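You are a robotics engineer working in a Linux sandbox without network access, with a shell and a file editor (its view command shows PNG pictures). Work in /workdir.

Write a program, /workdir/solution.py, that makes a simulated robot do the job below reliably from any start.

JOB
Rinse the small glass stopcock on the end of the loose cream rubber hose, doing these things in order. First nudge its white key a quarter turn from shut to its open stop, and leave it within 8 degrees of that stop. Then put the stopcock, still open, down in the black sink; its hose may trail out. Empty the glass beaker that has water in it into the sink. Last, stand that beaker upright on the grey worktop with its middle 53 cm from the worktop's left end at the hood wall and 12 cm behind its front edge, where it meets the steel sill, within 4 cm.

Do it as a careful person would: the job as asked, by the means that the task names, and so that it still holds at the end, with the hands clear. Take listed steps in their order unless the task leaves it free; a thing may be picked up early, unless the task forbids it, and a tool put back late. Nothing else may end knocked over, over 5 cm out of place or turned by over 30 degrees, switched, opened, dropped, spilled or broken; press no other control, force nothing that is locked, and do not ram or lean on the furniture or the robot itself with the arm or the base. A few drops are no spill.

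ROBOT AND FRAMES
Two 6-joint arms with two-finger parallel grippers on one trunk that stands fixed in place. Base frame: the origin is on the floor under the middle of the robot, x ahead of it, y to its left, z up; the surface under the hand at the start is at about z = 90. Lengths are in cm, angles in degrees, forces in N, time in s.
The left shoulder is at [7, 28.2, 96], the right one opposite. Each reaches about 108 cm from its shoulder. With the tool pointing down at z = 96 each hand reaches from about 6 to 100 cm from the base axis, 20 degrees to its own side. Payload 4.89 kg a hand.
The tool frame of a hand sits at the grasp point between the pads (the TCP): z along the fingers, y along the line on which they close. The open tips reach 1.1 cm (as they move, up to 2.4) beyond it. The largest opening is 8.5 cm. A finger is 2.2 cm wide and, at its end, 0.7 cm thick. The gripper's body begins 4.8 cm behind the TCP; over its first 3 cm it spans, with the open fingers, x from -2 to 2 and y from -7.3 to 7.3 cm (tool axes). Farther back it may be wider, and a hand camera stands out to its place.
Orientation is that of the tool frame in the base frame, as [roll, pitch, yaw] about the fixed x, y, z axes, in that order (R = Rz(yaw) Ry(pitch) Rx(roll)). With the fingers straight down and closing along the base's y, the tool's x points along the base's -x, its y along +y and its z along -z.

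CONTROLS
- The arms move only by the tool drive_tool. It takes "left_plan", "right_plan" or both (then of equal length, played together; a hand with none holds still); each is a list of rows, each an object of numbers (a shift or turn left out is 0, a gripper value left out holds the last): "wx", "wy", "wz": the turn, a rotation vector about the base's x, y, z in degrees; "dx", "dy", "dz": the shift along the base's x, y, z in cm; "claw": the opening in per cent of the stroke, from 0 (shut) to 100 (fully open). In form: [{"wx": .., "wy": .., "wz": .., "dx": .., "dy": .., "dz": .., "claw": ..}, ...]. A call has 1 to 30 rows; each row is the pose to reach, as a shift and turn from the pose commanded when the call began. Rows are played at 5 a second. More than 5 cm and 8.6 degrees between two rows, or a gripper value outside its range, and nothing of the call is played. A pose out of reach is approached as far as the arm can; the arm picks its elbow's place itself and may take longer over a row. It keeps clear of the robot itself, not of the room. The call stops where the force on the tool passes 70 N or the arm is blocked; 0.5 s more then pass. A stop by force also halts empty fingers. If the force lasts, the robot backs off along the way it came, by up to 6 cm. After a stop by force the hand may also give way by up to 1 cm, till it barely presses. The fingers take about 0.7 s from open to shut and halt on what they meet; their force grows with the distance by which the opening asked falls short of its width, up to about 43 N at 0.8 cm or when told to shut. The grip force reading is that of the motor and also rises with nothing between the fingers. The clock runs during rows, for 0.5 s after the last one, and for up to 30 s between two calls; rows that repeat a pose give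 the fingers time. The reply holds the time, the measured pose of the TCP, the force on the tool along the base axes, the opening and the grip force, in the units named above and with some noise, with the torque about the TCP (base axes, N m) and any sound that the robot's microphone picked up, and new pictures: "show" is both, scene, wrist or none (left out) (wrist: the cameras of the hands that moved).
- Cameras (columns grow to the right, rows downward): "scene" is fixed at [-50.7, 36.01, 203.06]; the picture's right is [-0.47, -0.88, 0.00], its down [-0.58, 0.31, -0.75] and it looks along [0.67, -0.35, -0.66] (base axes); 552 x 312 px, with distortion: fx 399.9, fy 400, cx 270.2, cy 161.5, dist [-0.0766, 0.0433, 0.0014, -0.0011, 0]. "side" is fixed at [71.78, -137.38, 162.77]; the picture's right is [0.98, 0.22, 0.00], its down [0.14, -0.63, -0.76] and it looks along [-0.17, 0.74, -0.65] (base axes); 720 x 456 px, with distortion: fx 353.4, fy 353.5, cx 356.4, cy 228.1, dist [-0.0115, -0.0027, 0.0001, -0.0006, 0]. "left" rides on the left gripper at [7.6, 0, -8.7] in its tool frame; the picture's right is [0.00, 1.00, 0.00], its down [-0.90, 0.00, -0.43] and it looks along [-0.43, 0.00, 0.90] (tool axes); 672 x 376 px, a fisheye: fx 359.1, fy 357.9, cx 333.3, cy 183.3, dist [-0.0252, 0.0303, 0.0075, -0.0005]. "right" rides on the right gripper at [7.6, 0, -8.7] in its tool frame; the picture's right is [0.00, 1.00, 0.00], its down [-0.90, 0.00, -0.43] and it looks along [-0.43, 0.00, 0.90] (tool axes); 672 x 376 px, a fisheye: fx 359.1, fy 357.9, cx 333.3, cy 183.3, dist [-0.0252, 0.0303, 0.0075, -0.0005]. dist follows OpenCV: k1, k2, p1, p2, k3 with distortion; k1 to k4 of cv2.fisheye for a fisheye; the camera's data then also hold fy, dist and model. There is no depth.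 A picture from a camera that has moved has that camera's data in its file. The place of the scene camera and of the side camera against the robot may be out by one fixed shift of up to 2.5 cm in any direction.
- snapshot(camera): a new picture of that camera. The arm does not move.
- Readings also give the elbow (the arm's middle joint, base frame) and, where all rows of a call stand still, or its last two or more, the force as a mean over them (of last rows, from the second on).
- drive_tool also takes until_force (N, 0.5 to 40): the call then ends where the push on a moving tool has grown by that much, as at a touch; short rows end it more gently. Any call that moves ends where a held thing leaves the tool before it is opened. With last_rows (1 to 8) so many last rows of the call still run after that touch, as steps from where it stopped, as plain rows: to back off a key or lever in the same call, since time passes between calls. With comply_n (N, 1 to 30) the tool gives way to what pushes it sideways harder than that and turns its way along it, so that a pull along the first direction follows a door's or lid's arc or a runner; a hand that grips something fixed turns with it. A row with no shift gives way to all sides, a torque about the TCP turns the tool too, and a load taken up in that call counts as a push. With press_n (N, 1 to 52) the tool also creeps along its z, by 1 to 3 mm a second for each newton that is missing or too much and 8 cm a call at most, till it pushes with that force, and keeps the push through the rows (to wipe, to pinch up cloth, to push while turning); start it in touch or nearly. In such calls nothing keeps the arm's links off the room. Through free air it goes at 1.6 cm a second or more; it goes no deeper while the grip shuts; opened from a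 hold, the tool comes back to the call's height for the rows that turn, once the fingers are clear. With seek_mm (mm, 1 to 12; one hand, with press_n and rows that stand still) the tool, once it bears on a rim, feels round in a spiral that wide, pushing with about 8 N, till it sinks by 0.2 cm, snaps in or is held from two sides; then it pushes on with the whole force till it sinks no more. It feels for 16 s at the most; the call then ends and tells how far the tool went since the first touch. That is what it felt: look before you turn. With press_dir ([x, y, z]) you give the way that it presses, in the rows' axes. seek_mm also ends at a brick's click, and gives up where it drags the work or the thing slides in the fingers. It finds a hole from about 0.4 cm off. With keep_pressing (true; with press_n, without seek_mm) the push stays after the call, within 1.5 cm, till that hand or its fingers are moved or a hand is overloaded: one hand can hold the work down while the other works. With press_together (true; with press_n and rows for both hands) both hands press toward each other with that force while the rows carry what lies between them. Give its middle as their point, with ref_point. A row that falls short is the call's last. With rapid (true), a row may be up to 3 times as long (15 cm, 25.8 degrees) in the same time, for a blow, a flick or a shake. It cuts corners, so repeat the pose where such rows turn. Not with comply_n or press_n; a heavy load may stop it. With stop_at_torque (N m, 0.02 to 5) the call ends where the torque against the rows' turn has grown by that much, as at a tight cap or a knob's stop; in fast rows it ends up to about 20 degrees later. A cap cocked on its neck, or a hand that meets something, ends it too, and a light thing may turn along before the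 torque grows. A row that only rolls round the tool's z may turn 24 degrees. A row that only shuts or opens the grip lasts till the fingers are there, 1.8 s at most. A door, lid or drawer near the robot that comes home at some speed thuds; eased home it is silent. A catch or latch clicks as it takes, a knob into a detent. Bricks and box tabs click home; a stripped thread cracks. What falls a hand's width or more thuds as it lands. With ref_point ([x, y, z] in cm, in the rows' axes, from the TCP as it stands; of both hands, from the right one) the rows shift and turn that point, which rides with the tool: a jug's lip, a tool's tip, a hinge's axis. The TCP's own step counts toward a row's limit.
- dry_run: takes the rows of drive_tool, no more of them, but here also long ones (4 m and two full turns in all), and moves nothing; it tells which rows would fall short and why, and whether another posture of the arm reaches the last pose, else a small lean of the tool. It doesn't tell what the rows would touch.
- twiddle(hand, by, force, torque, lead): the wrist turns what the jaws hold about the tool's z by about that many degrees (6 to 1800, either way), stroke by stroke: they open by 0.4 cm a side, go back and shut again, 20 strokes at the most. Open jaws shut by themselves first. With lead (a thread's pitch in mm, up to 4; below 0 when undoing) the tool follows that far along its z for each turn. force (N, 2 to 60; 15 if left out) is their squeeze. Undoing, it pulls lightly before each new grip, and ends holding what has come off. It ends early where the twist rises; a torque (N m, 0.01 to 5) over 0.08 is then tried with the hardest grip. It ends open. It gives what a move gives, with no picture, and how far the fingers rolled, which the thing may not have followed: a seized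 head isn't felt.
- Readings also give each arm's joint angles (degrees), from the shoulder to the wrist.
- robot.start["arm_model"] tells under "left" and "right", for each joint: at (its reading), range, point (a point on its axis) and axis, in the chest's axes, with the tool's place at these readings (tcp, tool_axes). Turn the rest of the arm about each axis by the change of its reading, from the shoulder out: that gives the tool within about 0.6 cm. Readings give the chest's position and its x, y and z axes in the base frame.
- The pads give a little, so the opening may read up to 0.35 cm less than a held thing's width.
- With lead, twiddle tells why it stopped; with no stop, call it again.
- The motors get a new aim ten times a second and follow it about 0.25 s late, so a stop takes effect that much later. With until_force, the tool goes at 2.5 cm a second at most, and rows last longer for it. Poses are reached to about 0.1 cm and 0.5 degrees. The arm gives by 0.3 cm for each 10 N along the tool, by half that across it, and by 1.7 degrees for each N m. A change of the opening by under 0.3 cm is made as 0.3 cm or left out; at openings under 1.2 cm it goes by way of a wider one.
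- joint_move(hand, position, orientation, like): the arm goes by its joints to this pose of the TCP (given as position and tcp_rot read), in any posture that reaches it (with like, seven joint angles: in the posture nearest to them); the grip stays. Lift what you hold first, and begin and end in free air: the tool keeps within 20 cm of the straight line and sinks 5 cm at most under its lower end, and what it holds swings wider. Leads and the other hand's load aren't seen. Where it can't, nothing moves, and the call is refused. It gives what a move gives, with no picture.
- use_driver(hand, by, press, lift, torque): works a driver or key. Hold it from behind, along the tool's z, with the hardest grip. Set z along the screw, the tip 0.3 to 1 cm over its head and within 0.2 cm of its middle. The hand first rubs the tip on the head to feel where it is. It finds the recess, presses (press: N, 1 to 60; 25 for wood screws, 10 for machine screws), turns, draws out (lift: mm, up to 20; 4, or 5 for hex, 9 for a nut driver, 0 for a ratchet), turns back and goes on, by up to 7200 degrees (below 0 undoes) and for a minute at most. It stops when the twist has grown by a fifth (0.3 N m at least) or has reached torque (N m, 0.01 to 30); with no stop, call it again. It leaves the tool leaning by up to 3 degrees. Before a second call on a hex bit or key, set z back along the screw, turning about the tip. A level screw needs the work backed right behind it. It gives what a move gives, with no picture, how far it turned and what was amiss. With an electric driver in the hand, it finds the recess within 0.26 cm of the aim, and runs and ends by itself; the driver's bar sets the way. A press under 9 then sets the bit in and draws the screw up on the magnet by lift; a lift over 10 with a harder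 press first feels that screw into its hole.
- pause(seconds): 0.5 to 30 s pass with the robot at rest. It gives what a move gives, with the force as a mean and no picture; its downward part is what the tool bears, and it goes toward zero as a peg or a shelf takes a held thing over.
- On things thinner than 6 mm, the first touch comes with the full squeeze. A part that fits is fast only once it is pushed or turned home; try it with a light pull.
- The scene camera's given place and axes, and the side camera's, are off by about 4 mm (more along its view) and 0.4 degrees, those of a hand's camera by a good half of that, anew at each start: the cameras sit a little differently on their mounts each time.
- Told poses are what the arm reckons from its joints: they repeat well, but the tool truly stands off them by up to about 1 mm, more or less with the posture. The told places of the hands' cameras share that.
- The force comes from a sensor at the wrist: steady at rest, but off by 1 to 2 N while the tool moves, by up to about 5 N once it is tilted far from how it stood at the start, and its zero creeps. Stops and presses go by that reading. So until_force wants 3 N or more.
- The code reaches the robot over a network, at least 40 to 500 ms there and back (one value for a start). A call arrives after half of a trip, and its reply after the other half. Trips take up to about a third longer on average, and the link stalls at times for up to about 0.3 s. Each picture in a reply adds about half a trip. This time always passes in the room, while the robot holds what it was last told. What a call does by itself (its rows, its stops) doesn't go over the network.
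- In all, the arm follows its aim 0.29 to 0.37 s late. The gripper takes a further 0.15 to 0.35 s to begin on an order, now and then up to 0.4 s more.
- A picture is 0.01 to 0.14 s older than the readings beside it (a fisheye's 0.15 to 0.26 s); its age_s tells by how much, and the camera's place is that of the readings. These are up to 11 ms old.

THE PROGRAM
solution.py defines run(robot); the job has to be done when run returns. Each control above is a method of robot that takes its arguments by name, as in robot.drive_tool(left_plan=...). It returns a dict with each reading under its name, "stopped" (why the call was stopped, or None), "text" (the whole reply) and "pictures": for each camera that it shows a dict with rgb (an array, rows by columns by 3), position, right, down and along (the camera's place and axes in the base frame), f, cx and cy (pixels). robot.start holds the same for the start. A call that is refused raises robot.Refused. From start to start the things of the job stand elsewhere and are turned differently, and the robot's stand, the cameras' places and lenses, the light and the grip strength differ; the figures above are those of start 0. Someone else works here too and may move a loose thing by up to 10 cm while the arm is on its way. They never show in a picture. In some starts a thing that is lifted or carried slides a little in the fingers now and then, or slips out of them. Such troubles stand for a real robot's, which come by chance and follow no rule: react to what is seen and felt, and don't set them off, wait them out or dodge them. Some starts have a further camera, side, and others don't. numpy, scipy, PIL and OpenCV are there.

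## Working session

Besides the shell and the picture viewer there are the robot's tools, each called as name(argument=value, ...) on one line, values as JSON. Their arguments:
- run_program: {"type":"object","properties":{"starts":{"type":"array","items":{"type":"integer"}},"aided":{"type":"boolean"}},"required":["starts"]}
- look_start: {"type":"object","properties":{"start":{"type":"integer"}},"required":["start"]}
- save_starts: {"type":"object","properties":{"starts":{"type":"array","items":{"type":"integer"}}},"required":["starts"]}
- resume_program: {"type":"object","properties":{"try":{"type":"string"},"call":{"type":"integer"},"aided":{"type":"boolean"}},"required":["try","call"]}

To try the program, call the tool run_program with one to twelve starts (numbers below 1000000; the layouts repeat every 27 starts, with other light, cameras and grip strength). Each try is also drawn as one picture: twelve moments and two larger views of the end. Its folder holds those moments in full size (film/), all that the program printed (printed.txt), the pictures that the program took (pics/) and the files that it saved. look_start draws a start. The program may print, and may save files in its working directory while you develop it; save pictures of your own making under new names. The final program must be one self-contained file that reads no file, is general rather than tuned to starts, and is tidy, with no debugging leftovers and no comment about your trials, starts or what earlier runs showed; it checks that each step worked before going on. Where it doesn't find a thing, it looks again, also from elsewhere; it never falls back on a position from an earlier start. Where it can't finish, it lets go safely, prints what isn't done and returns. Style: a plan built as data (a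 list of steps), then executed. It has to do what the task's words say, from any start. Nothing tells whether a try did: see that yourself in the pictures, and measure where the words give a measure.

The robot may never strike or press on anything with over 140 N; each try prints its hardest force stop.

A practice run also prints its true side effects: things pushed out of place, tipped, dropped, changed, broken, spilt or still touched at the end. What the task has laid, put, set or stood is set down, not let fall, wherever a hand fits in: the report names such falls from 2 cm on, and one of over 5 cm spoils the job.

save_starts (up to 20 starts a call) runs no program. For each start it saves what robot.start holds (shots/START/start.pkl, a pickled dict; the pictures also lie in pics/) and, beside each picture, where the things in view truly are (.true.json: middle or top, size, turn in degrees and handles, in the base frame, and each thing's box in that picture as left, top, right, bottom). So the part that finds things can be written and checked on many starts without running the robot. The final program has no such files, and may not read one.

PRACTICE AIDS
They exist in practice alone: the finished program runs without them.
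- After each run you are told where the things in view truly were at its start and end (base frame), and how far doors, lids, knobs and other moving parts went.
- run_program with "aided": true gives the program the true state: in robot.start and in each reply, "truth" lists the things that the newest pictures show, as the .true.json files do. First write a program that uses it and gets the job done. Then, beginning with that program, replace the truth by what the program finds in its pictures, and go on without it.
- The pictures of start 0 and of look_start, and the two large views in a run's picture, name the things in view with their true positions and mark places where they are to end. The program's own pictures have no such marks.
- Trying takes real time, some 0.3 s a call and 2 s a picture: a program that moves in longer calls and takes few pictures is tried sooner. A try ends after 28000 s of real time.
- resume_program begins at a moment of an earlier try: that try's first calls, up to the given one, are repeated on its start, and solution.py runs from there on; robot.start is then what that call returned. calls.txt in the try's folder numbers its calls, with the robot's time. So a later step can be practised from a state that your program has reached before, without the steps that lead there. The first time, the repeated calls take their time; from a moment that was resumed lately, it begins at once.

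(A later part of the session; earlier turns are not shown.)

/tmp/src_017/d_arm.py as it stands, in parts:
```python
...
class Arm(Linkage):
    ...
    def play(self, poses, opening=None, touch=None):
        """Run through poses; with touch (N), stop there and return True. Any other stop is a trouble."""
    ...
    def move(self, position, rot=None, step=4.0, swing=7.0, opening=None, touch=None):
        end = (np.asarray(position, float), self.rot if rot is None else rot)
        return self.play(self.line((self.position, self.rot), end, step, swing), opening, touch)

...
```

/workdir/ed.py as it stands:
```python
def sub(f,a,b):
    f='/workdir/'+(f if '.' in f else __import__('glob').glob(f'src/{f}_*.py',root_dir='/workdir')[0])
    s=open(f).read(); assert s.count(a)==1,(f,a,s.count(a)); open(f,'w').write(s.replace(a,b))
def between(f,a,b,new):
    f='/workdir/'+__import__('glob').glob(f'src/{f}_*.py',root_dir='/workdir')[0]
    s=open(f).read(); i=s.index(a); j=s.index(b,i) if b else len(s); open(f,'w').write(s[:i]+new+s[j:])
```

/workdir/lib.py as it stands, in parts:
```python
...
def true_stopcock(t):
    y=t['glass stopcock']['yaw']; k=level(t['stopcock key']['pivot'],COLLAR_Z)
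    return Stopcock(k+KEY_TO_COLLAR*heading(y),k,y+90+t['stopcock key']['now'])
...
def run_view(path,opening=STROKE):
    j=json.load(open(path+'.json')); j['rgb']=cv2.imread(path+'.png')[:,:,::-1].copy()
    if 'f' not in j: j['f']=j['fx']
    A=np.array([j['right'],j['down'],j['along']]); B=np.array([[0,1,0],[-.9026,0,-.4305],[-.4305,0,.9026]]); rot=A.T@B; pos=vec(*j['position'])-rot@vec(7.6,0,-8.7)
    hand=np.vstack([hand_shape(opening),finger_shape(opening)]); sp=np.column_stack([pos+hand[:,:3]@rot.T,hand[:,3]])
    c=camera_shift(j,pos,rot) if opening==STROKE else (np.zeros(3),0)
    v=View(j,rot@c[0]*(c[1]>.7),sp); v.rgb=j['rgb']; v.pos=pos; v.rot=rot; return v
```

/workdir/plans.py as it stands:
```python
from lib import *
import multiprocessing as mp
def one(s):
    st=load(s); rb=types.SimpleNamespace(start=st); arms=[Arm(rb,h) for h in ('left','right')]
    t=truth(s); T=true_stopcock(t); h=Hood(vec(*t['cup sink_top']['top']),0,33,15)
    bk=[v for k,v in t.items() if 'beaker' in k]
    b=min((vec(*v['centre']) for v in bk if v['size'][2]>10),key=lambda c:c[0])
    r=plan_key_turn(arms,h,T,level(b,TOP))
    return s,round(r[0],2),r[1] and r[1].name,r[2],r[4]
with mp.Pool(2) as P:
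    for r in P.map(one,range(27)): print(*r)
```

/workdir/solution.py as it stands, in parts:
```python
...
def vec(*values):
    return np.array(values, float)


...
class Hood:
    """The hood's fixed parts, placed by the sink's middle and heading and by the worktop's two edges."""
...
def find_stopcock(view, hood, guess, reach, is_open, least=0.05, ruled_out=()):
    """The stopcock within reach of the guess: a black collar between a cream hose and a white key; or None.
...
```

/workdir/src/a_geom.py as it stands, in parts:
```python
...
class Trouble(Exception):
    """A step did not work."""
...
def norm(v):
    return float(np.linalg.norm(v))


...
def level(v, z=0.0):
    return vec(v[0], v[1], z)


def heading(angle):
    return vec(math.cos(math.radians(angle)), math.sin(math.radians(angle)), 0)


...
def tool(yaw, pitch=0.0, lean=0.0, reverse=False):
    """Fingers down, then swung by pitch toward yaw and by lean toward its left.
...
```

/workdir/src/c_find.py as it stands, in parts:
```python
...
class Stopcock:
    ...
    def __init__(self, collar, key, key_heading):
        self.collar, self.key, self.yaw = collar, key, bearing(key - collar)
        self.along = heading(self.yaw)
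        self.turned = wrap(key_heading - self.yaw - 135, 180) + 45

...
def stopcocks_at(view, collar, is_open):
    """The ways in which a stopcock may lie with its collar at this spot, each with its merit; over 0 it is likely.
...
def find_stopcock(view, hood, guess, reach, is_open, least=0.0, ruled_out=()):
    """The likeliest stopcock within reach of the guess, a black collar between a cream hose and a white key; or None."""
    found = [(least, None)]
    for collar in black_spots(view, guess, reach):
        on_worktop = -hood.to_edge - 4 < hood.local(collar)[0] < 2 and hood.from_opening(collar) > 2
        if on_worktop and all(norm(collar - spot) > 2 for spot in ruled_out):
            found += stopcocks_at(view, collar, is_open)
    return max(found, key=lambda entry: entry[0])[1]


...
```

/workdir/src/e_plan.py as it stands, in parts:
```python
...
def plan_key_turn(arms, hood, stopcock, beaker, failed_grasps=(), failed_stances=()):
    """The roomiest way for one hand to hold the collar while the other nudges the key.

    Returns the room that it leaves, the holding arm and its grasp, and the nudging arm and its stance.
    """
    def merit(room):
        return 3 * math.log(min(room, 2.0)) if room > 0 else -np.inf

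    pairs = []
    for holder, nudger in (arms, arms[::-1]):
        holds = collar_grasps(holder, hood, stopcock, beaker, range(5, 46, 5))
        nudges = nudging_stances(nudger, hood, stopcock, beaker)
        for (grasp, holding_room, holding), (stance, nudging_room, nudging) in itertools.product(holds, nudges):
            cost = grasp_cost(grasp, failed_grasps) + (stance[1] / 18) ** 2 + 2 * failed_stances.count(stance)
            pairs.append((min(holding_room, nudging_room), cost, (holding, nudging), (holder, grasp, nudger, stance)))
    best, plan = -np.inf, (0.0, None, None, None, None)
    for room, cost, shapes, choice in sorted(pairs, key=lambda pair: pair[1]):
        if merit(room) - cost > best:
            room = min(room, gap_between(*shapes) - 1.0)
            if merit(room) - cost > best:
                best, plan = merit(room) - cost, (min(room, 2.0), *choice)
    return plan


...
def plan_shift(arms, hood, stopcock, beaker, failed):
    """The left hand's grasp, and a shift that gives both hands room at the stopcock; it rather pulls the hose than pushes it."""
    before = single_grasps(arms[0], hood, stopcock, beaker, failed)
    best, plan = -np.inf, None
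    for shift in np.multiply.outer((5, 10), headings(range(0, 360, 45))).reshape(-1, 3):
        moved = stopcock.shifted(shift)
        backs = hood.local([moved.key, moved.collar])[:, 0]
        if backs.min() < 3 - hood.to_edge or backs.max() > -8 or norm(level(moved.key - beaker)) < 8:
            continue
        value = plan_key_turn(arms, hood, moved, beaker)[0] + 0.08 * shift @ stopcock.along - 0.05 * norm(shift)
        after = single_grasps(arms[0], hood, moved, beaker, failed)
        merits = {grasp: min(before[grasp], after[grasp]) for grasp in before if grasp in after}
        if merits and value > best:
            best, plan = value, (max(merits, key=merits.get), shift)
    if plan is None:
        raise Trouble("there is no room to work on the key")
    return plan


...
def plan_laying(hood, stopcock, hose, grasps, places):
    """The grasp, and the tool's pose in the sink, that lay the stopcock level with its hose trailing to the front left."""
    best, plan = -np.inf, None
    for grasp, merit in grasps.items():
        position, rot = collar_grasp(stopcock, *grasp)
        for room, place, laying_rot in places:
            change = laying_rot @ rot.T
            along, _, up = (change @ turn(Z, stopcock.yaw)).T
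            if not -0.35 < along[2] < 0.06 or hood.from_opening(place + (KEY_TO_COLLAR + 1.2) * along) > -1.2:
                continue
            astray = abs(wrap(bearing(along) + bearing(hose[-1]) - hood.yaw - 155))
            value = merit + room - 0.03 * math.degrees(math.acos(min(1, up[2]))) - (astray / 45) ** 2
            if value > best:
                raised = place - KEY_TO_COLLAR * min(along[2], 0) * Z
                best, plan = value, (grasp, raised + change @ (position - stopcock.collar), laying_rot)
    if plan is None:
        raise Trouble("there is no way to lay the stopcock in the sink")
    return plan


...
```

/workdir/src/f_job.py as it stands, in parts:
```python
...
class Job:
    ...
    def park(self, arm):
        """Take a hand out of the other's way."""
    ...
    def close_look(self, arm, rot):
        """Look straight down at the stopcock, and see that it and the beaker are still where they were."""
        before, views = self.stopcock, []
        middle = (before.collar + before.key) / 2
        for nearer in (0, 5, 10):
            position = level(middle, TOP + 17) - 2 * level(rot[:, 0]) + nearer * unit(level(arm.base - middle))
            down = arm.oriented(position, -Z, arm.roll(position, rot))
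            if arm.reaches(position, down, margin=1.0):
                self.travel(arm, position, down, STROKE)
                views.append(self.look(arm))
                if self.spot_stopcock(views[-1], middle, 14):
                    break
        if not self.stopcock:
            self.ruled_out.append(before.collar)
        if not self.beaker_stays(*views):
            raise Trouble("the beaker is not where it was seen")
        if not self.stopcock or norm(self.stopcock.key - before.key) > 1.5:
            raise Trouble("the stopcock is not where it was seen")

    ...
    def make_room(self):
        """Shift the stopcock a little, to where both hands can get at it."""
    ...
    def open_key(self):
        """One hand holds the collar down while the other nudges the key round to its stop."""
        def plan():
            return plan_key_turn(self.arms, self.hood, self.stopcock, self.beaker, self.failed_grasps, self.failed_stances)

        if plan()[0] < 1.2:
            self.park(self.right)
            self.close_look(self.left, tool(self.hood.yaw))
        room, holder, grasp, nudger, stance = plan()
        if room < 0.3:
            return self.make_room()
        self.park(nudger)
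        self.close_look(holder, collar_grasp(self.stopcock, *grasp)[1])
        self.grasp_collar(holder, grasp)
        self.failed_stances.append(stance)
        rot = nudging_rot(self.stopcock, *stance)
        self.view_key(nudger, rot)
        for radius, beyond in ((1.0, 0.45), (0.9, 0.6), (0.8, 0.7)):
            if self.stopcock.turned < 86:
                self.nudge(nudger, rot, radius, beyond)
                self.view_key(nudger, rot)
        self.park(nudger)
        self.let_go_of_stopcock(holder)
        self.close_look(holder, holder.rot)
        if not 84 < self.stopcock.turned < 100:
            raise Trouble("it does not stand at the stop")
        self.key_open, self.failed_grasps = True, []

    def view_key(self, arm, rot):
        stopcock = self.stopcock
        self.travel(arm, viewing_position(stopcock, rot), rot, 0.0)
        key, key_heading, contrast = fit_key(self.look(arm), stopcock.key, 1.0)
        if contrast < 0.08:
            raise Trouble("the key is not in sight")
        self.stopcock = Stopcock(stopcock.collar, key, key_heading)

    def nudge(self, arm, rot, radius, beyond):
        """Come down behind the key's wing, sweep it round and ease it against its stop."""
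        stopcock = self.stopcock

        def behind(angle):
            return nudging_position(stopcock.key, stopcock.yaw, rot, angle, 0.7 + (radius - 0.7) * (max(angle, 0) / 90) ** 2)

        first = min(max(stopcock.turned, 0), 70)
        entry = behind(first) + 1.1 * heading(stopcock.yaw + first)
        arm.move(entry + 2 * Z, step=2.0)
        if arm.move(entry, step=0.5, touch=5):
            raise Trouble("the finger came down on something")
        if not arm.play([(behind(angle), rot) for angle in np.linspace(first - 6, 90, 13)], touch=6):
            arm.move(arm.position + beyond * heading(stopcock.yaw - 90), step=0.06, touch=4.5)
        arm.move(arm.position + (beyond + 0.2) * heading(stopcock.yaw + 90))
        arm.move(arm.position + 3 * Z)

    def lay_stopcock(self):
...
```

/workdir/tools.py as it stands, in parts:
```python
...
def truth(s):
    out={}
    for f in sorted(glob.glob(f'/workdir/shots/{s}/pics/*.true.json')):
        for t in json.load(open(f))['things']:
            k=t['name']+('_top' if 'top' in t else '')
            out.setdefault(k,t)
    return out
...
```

View /workdir/v/a.png

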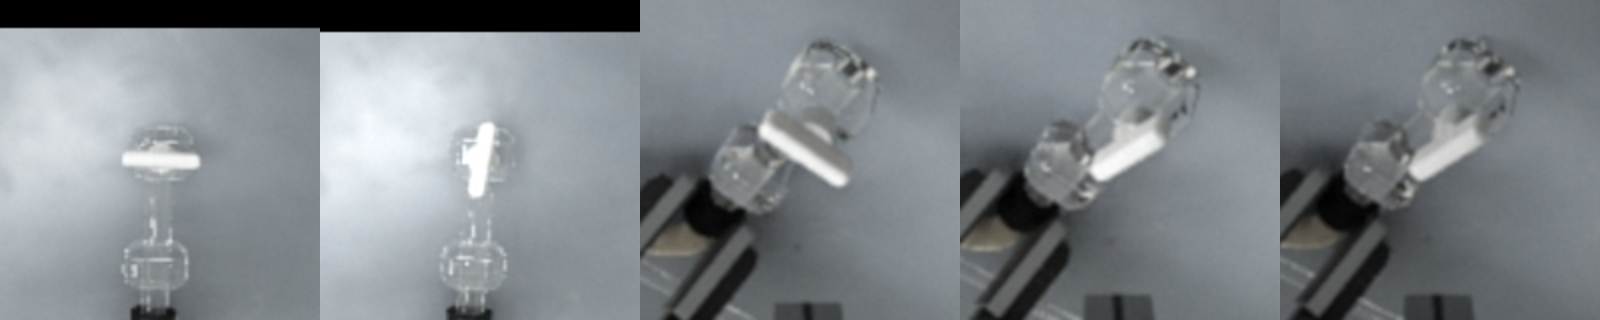

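```bash
cd /workdir; python - <<'E'
from ed import *
sub('f','''        self.view_key(nudger, rot)
        for radius, beyond in ((1.0, 0.45), (0.9, 0.6), (0.8, 0.7)):
            if self.stopcock.turned < 86:
                self.nudge(nudger, rot, radius, beyond)
                self.view_key(nudger, rot)
''','''        self.view_key(nudger, rot)
        radius = 1.0
        for beyond in (0.45, 0.6, 0.7):
            radius += 0.13 if self.nudge(nudger, rot, radius, beyond) else -0.13
            self.view_key(nudger, rot)
            if self.stopcock.turned > 87:
                break
''')
sub('f',"if not 84 < self.stopcock.turned < 100:","if not max(83.5, 87 - len(self.failed_stances)) < self.stopcock.turned < 100:")
sub('f','''sweep it round and ease it against its stop."""''','''sweep it round and ease it against its stop; tell whether a stop was felt."""''')
sub('f','''        if not arm.play([(behind(angle), rot) for angle in np.linspace(first - 6, 90, 13)], touch=6):
            arm.move(arm.position + beyond * heading(stopcock.yaw - 90), step=0.06, touch=4.5)
        arm.move(arm.position + (beyond + 0.2) * heading(stopcock.yaw + 90))
        arm.move(arm.position + 3 * Z)
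''','''        felt = (arm.play([(behind(angle), rot) for angle in np.linspace(first - 6, 90, 13)], touch=6)
                or arm.move(arm.position + beyond * heading(stopcock.yaw - 90), step=0.06, touch=4.5))
        arm.move(arm.position + (beyond + 0.2) * heading(stopcock.yaw + 90))
        arm.move(arm.position + 3 * Z)
        return felt
''')
sub('e',"(stance[1] / 18) ** 2","(stance[1] / 18) ** 3")
c='src/c_find.py'
sub(c,'''    """The likeliest stopcock within reach of the guess, a black collar between a cream hose and a white key; or None."""''',
'''    """The likeliest stopcock within reach of the guess, a black collar between a cream hose and a white key; or None.

    At the guess it is likelier.
    """''')
sub(c,'''            found += stopcocks_at(view, collar, is_open)
''','''            found += [(merit + 2 * (norm(level(stopcock.middle - guess)) < 1.5), stopcock)
                      for merit, stopcock in stopcocks_at(view, collar, is_open)]
''')
sub(c,"        self.along = heading(self.yaw)\n","        self.middle, self.along = (collar + key) / 2, heading(self.yaw)\n")
sub('f',"        middle = (before.collar + before.key) / 2\n","        middle = before.middle\n")
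E
python - < plans.py; grep -n "plan_laying\|no way to lay" src/*.py
```

```text
0 0.22 left (10, -20, False) (1, 20, 0)
1 1.01 left (15, 20, True) (2, 20, 45)
2 2.0 right (30, 0, False) (2, 10, 0)
3 2.0 right (30, 0, False) (2, 10, 0)
4 2.0 left (25, -10, False) (2, 10, 0)
5 2.0 right (30, 0, False) (2, 10, 0)
6 2.0 right (30, 0, False) (2, 10, 0)
7 1.56 left (40, 10, False) (1, 10, 0)
8 1.63 right (30, -10, True) (2, 20, 0)
9 2.0 left (30, 0, False) (2, 10, 0)
10 1.4 left (35, 0, False) (2, 10, 270)
11 2.0 left (30, 0, False) (2, 10, 0)
12 2.0 left (25, 10, False) (2, 10, 0)
13 1.02 right (10, -10, False) (2, 20, 0)
14 2.0 left (30, 0, False) (2, 10, 45)
15 1.82 right (15, -20, False) (1, 20, 315)
16 1.08 left (40, 0, True) (2, 10, 45)
17 1.95 right (30, 0, False) (2, 10, 315)
18 0.65 left (15, 20, True) (1, 20, 45)
19 0.64 left (10, -20, False) (1, 20, 0)
20 2.0 left (30, 0, False) (2, 10, 0)
21 2.0 right (30, 0, False) (2, 10, 0)
22 2.0 left (30, 0, False) (2, 10, 0)
23 2.0 left (30, 0, False) (2, 10, 315)
24 2.0 right (30, 0, False) (2, 10, 0)
25 1.19 left (20, -10, False) (2, 10, 0)
26 2.0 left (30, 0, False) (2, 10, 0)
src/e_plan.py:127:def plan_laying(hood, stopcock, hose, grasps, places):
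src/e_plan.py:143:        raise Trouble("there is no way to lay the stopcock in the sink")
src/f_job.py:272:        grasp, position, rot = plan_laying(hood, self.stopcock, self.hose, grasps, self.places)
src/x_dev.py:50:_spy('plan_laying',lambda r:(r[0],R1(r[1]),R1(Rotation.from_matrix(r[2]).as_euler('xyz',degrees=True),0)))
```

```bash
cd /workdir; python - <<'E'
from ed import *
sub('e',"(stance[1] / 18) ** 3","(stance[1] / 18) ** 2.3")
sub('e','''    if plan is None:
        raise Trouble("there is no way to lay the stopcock in the sink")
    return plan
''','''    return plan
''')
sub('e','''lay the stopcock level with its hose trailing to the front left."""''','''lay the stopcock level with its hose trailing to the front left; or None."""''')
sub('f','''        grasp, position, rot = plan_laying(hood, self.stopcock, self.hose, grasps, self.places)
        self.park(self.right)
''','''        plan = plan_laying(hood, self.stopcock, self.hose, grasps, self.places)
        self.park(self.right)
        if plan is None:
            self.close_look(arm, tool(hood.yaw))
            return self.make_room()
        grasp, position, rot = plan
''')
E
python - < plans.py | awk '$1==0||$1==1||$1==13||$1==18||$1==19||$1==10'; cat mock.py; cat mock_more_moved.txt
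```

```text
0 0.52 left (15, -20, True) (1, 30, -45)
1 1.01 left (15, 20, True) (2, 20, 45)
10 2.0 left (35, 0, False) (2, 20, 270)
13 1.02 right (10, -10, False) (2, 20, 0)
18 1.21 right (5, -10, False) (0, 30, 0)
19 0.64 left (10, -20, False) (1, 20, 0)
"""kinematic stand-in: catches typos and unreachable/colliding paths. usage: mock.py [layouts]"""
import sys,os,copy
from lib import *
src=open('/workdir/solution.py').read()
def trial(s,verbose=False):
    G={'__name__':'m'}; exec(compile(src,'solution.py','exec'),G); st=load(s); t=truth(s); T=true_stopcock(t)
    hood=G['Hood'](vec(*t['cup sink_top']['top']),0,33,15); W=dict(key=T.key,collar=T.collar,turned=0,bk=level(t['tall beaker']['centre'],90),load=3.9,held=None); worst={}
    class Rb:
        class Refused(Exception): pass
        start=st
        def __init__(r): r.s=dict(st); r.s.pop('pictures'); r.arms={h:Arm(r,h) for h in('left','right')}; r.t=0
        def rep(r,stopped=None):
            for h,a in r.arms.items(): r.s[h+'_position']=a.position.round(2).tolist(); r.s[h+'_tcp_rot']=Rotation.from_matrix(a.rot).as_euler('xyz',degrees=True).tolist(); a.reply=r.s
            r.s['right_wrist_force']=[0,0,-W['load']]
            return dict(r.s,stopped=stopped,text='',time_s=round(r.t,1))
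        def pause(r,seconds): r.t+=seconds; return r.rep()
        def snapshot(r,camera): return dict(pictures=st['pictures'],text='')
        def joint_move(r,hand,position,orientation,like):
            a=r.arms[hand]; a.position=vec(*position); a.rot=Rotation.from_euler('xyz',orientation,degrees=True).as_matrix(); a.flipped=True; r.s[hand+'_joint angles']=like; return r.rep()
        def drive_tool(r,until_force=None,**kw):
            (k,rows),=kw.items(); h=k[:-5]; a=r.arms[h]; p0,R0=a.position,a.rot; assert 1<=len(rows)<=30; stop=None; r.t+=.7
            f=sys._getframe(1); who=[]
            while f:
                if f.f_locals.get('self').__class__.__name__=='Job': who.append(f.f_code.co_name)
                f=f.f_back
            for w in rows:
                p=p0+vec(w['dx'],w['dy'],w['dz']); R=Rotation.from_rotvec([w['wx'],w['wy'],w['wz']],degrees=True).as_matrix()@R0
                assert norm(p-a.position)<5 and norm(turn_vector(R@a.rot.T))<8.6,(who,norm(p-a.position),norm(turn_vector(R@a.rot.T)))
                r.t+=max(.2,norm(p-a.position)/2.5 if until_force else 0)
                if W['held']=='sc' and h==W['by']: W['collar']=W['collar']+p-a.position; W['key']=W['key']+p-a.position
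                if W['held']=='bk' and h=='right': W['bk']=level(p,90)
                a.position,a.rot=p,R
                if 'claw' in w:
                    o=w['claw']*.085
                    if o<1 and norm(p-W['collar'])<3: o=1.65; W['held']='sc'; W['by']=h
                    elif o<1 and norm(p-level(W['bk'],GRIP_Z))<2: o=7.97; W['held']='bk'
                    elif r.s[h+'_opening'] in(1.65,7.97): W['held']=None
                    r.s[h+'_opening']=o
                if W['held']=='bk' and R[2,0]<0: W['load']=1.8
                if who[:1]==['nudge']: W['turned']=90
                sp=a.shape(p,R,hand_shape(r.s[h+'_opening']),a.flipped) if a.reaches(p,R,a.flipped,0.7) else None; tag='.'.join(who[:2][::-1])
                c=-9 if sp is None else min(hood.clearance(sp,None if W['held']=='bk' or h=='right' and a.flipped else W['bk']),gap_between(sp,r.arms['left' if h=='right' else 'right'].spheres()))
                if sp is None:
                    ce,ah,le,la=a.wrist(p,R[:,2],a.flipped); sp_=norm(ce-a.link*la-a.offset*le-a.base)
                    tag+=' span' if not 20.7<sp_<a.upper+a.fore-.7 else ' sing' if abs(R[:,2]@le)>=.94 else ' roll'; W.setdefault('why',{})[tag]=(p.round().tolist(),round(sp_),round(float(R[:,2]@le),2),round(a.roll(p,R,a.flipped)))
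                worst[tag]=min(worst.get(tag,9),round(c,1))
                if until_force==4 and(W['held']=='sc' and W['collar'][2]<76.8 or W['held']=='bk' and p[2]<GRIP_Z): stop='force'; break
            return r.rep(stop)
    G['find_hood']=lambda v:hood; G['camera_shift']=lambda *a:(np.zeros(3),1)
    G['find_stopcock']=lambda *a,**k:G['Stopcock'](W['collar'],W['key'],T.yaw+90+W['turned']) if W['collar'][2]>85 else None; G['hose_is_in_sink']=lambda *a:W['collar'][2]<85
    G['fit_key']=lambda *a:(W['key'],T.yaw+90+W['turned'],.3); G['shade']=lambda *a:.2
    G['find_beaker']=lambda *a,**k:(W['bk'],.9); hose=trace_hose(start_views(s)[1][1],T); G['trace_hose']=lambda *a:hose
    if os.path.exists('/workdir/mock_more.py'): exec(open('/workdir/mock_more.py').read(),dict(globals(),**locals()))
    rb=Rb(); t0=time.time(); G['run'](rb); print(s,'t',round(rb.t),'cpu',round(time.time()-t0),{k:v for k,v in worst.items() if -9<v<1},W.get('why',''))
os.makedirs('/tmp/mock',exist_ok=True); os.chdir('/tmp/mock')
for s in (map(int,sys.argv[1:]) if sys.argv[1:] else range(27)): trial(s)
def _setup(G,W,hood,s,np,os,norm,heading,level):
    rng=np.random.default_rng(s+int(os.environ.get('SEED',0))); fs=G['find_stopcock']; fb=G['find_beaker']; n={'s':0,'b':0}
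    what=os.environ.get('WHAT','s')
    def free(p,m): l=hood.local(p); return -33+m<l[0]<-6 and hood.from_opening(p)>m+1 and l[1]<15-m
    def fs2(*a,**k):
        n['s']+=1
        if what=='s' and n['s']==2:
            for _ in range(100):
                d=rng.uniform(5,10)*heading(rng.uniform(0,360))
                if free(W['key']+d,2) and free(W['collar']+d,2) and min(norm(level(W[k]+d-W['bk'])) for k in('key','collar'))>7: W['key']=W['key']+d; W['collar']=W['collar']+d; print('moved sc',d.round(),hood.local(W['key']).round(),end=' '); break
        return fs(*a,**k)
    def fb2(*a,**k):
        n['b']+=1
        if what=='b' and n['b']==int(os.environ.get('AT',6)):
            for _ in range(100):
                d=rng.uniform(5,10)*heading(rng.uniform(0,360))
                if free(W['bk']+d,4.5) and min(norm(level(W[k]-d-W['bk'])) for k in('key','collar'))>7: W['bk']=W['bk']+d; print('moved bk',d.round(),hood.local(W['bk']).round(),end=' '); break
        return fb(*a,**k)
    G['find_stopcock']=fs2; G['find_beaker']=fb2
_setup(G,W,hood,s,np,os,norm,heading,level)
```

```bash
cd /workdir; cat src/[a-g]_*.py > solution.py; python -m pyflakes solution.py 2>/dev/null; timeout 550 python - < mock.py 2>&1 | paste - - | cut -c1-200; python - <<'E'
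from lib import *
t=truth(22); h=Hood(vec(*t['cup sink_top']['top']),0,33,15); T=true_stopcock(t)
for n in('017_left','021_left','025_left','033_left','041_left','077_left'):
    v=run_view('runs/018_start319/pics/'+n); r=find_stopcock(v,h,T.middle,14,n>'07'); print(n,r.collar.round(1),r.key.round(1),round(r.turned))
for n in('007_right','014_right'):
    v=run_view('runs/017_start292/pics/'+n); r=find_stopcock(v,h,v.pos,40,False); print(n,r.collar.round(1),r.key.round(1),round(r.turned))
E
```

```text
Done.	0 t 173 cpu 3 {'open_key.grasp_collar': 0.7, 'open_key.let_go_of_stopcock': 0.7, 'lay_stopcock.carry': 0.5, 'lay_stopcock': 0.5} 
Done.	1 t 178 cpu 4 {} 
Done.	2 t 189 cpu 3 {} 
Done.	3 t 180 cpu 3 {} 
Done.	4 t 180 cpu 3 {} 
Done.	5 t 177 cpu 3 {} 
Done.	6 t 180 cpu 3 {} 
Done.	7 t 184 cpu 3 {} 
Done.	8 t 171 cpu 3 {} 
Done.	9 t 163 cpu 3 {} 
Done.	10 t 185 cpu 3 {} 
Done.	11 t 168 cpu 3 {} 
Done.	12 t 166 cpu 3 {} 
Done.	13 t 187 cpu 4 {} 
Done.	14 t 169 cpu 3 {} 
Done.	15 t 180 cpu 3 {} 
Done.	16 t 174 cpu 3 {'grasp_collar.travel': 0.9, 'lay_stopcock.grasp_collar': 0.9, 'lay_stopcock.carry': 0.9} 
Done.	17 t 188 cpu 4 {} 
Done.	18 t 184 cpu 3 {} 
Done.	19 t 176 cpu 3 {'open_key.grasp_collar': 0.6, 'open_key.let_go_of_stopcock': 0.6} 
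Done.	20 t 178 cpu 3 {} 
Done.	21 t 190 cpu 3 {} 
Done.	22 t 187 cpu 3 {} 
Done.	23 t 182 cpu 3 {} 
Done.	24 t 178 cpu 3 {} 
Done.	25 t 182 cpu 4 {} 
Done.	26 t 180 cpu 3 {} 
017_left [ 40.7 -23.   91.1] [ 47.2 -22.7  91.1] 2
021_left [ 40.7 -22.9  91.1] [ 47.2 -22.6  91.1] -1
025_left [ 40.7 -22.9  91.1] [ 47.1 -22.6  91.1] 2
033_left [ 40.7 -22.9  91.1] [ 47.1 -22.6  91.1] 0
041_left [ 40.7 -22.9  91.1] [ 47.1 -22.6  91.1] 3
077_left [ 40.7 -22.8  91.1] [ 47.1 -22.8  91.1] 90
007_right [ 40.5 -22.8  91.1] [ 47.  -22.5  91.1] 1
014_right [ 40.5 -22.7  91.1] [ 47.  -22.5  91.1] 1
```

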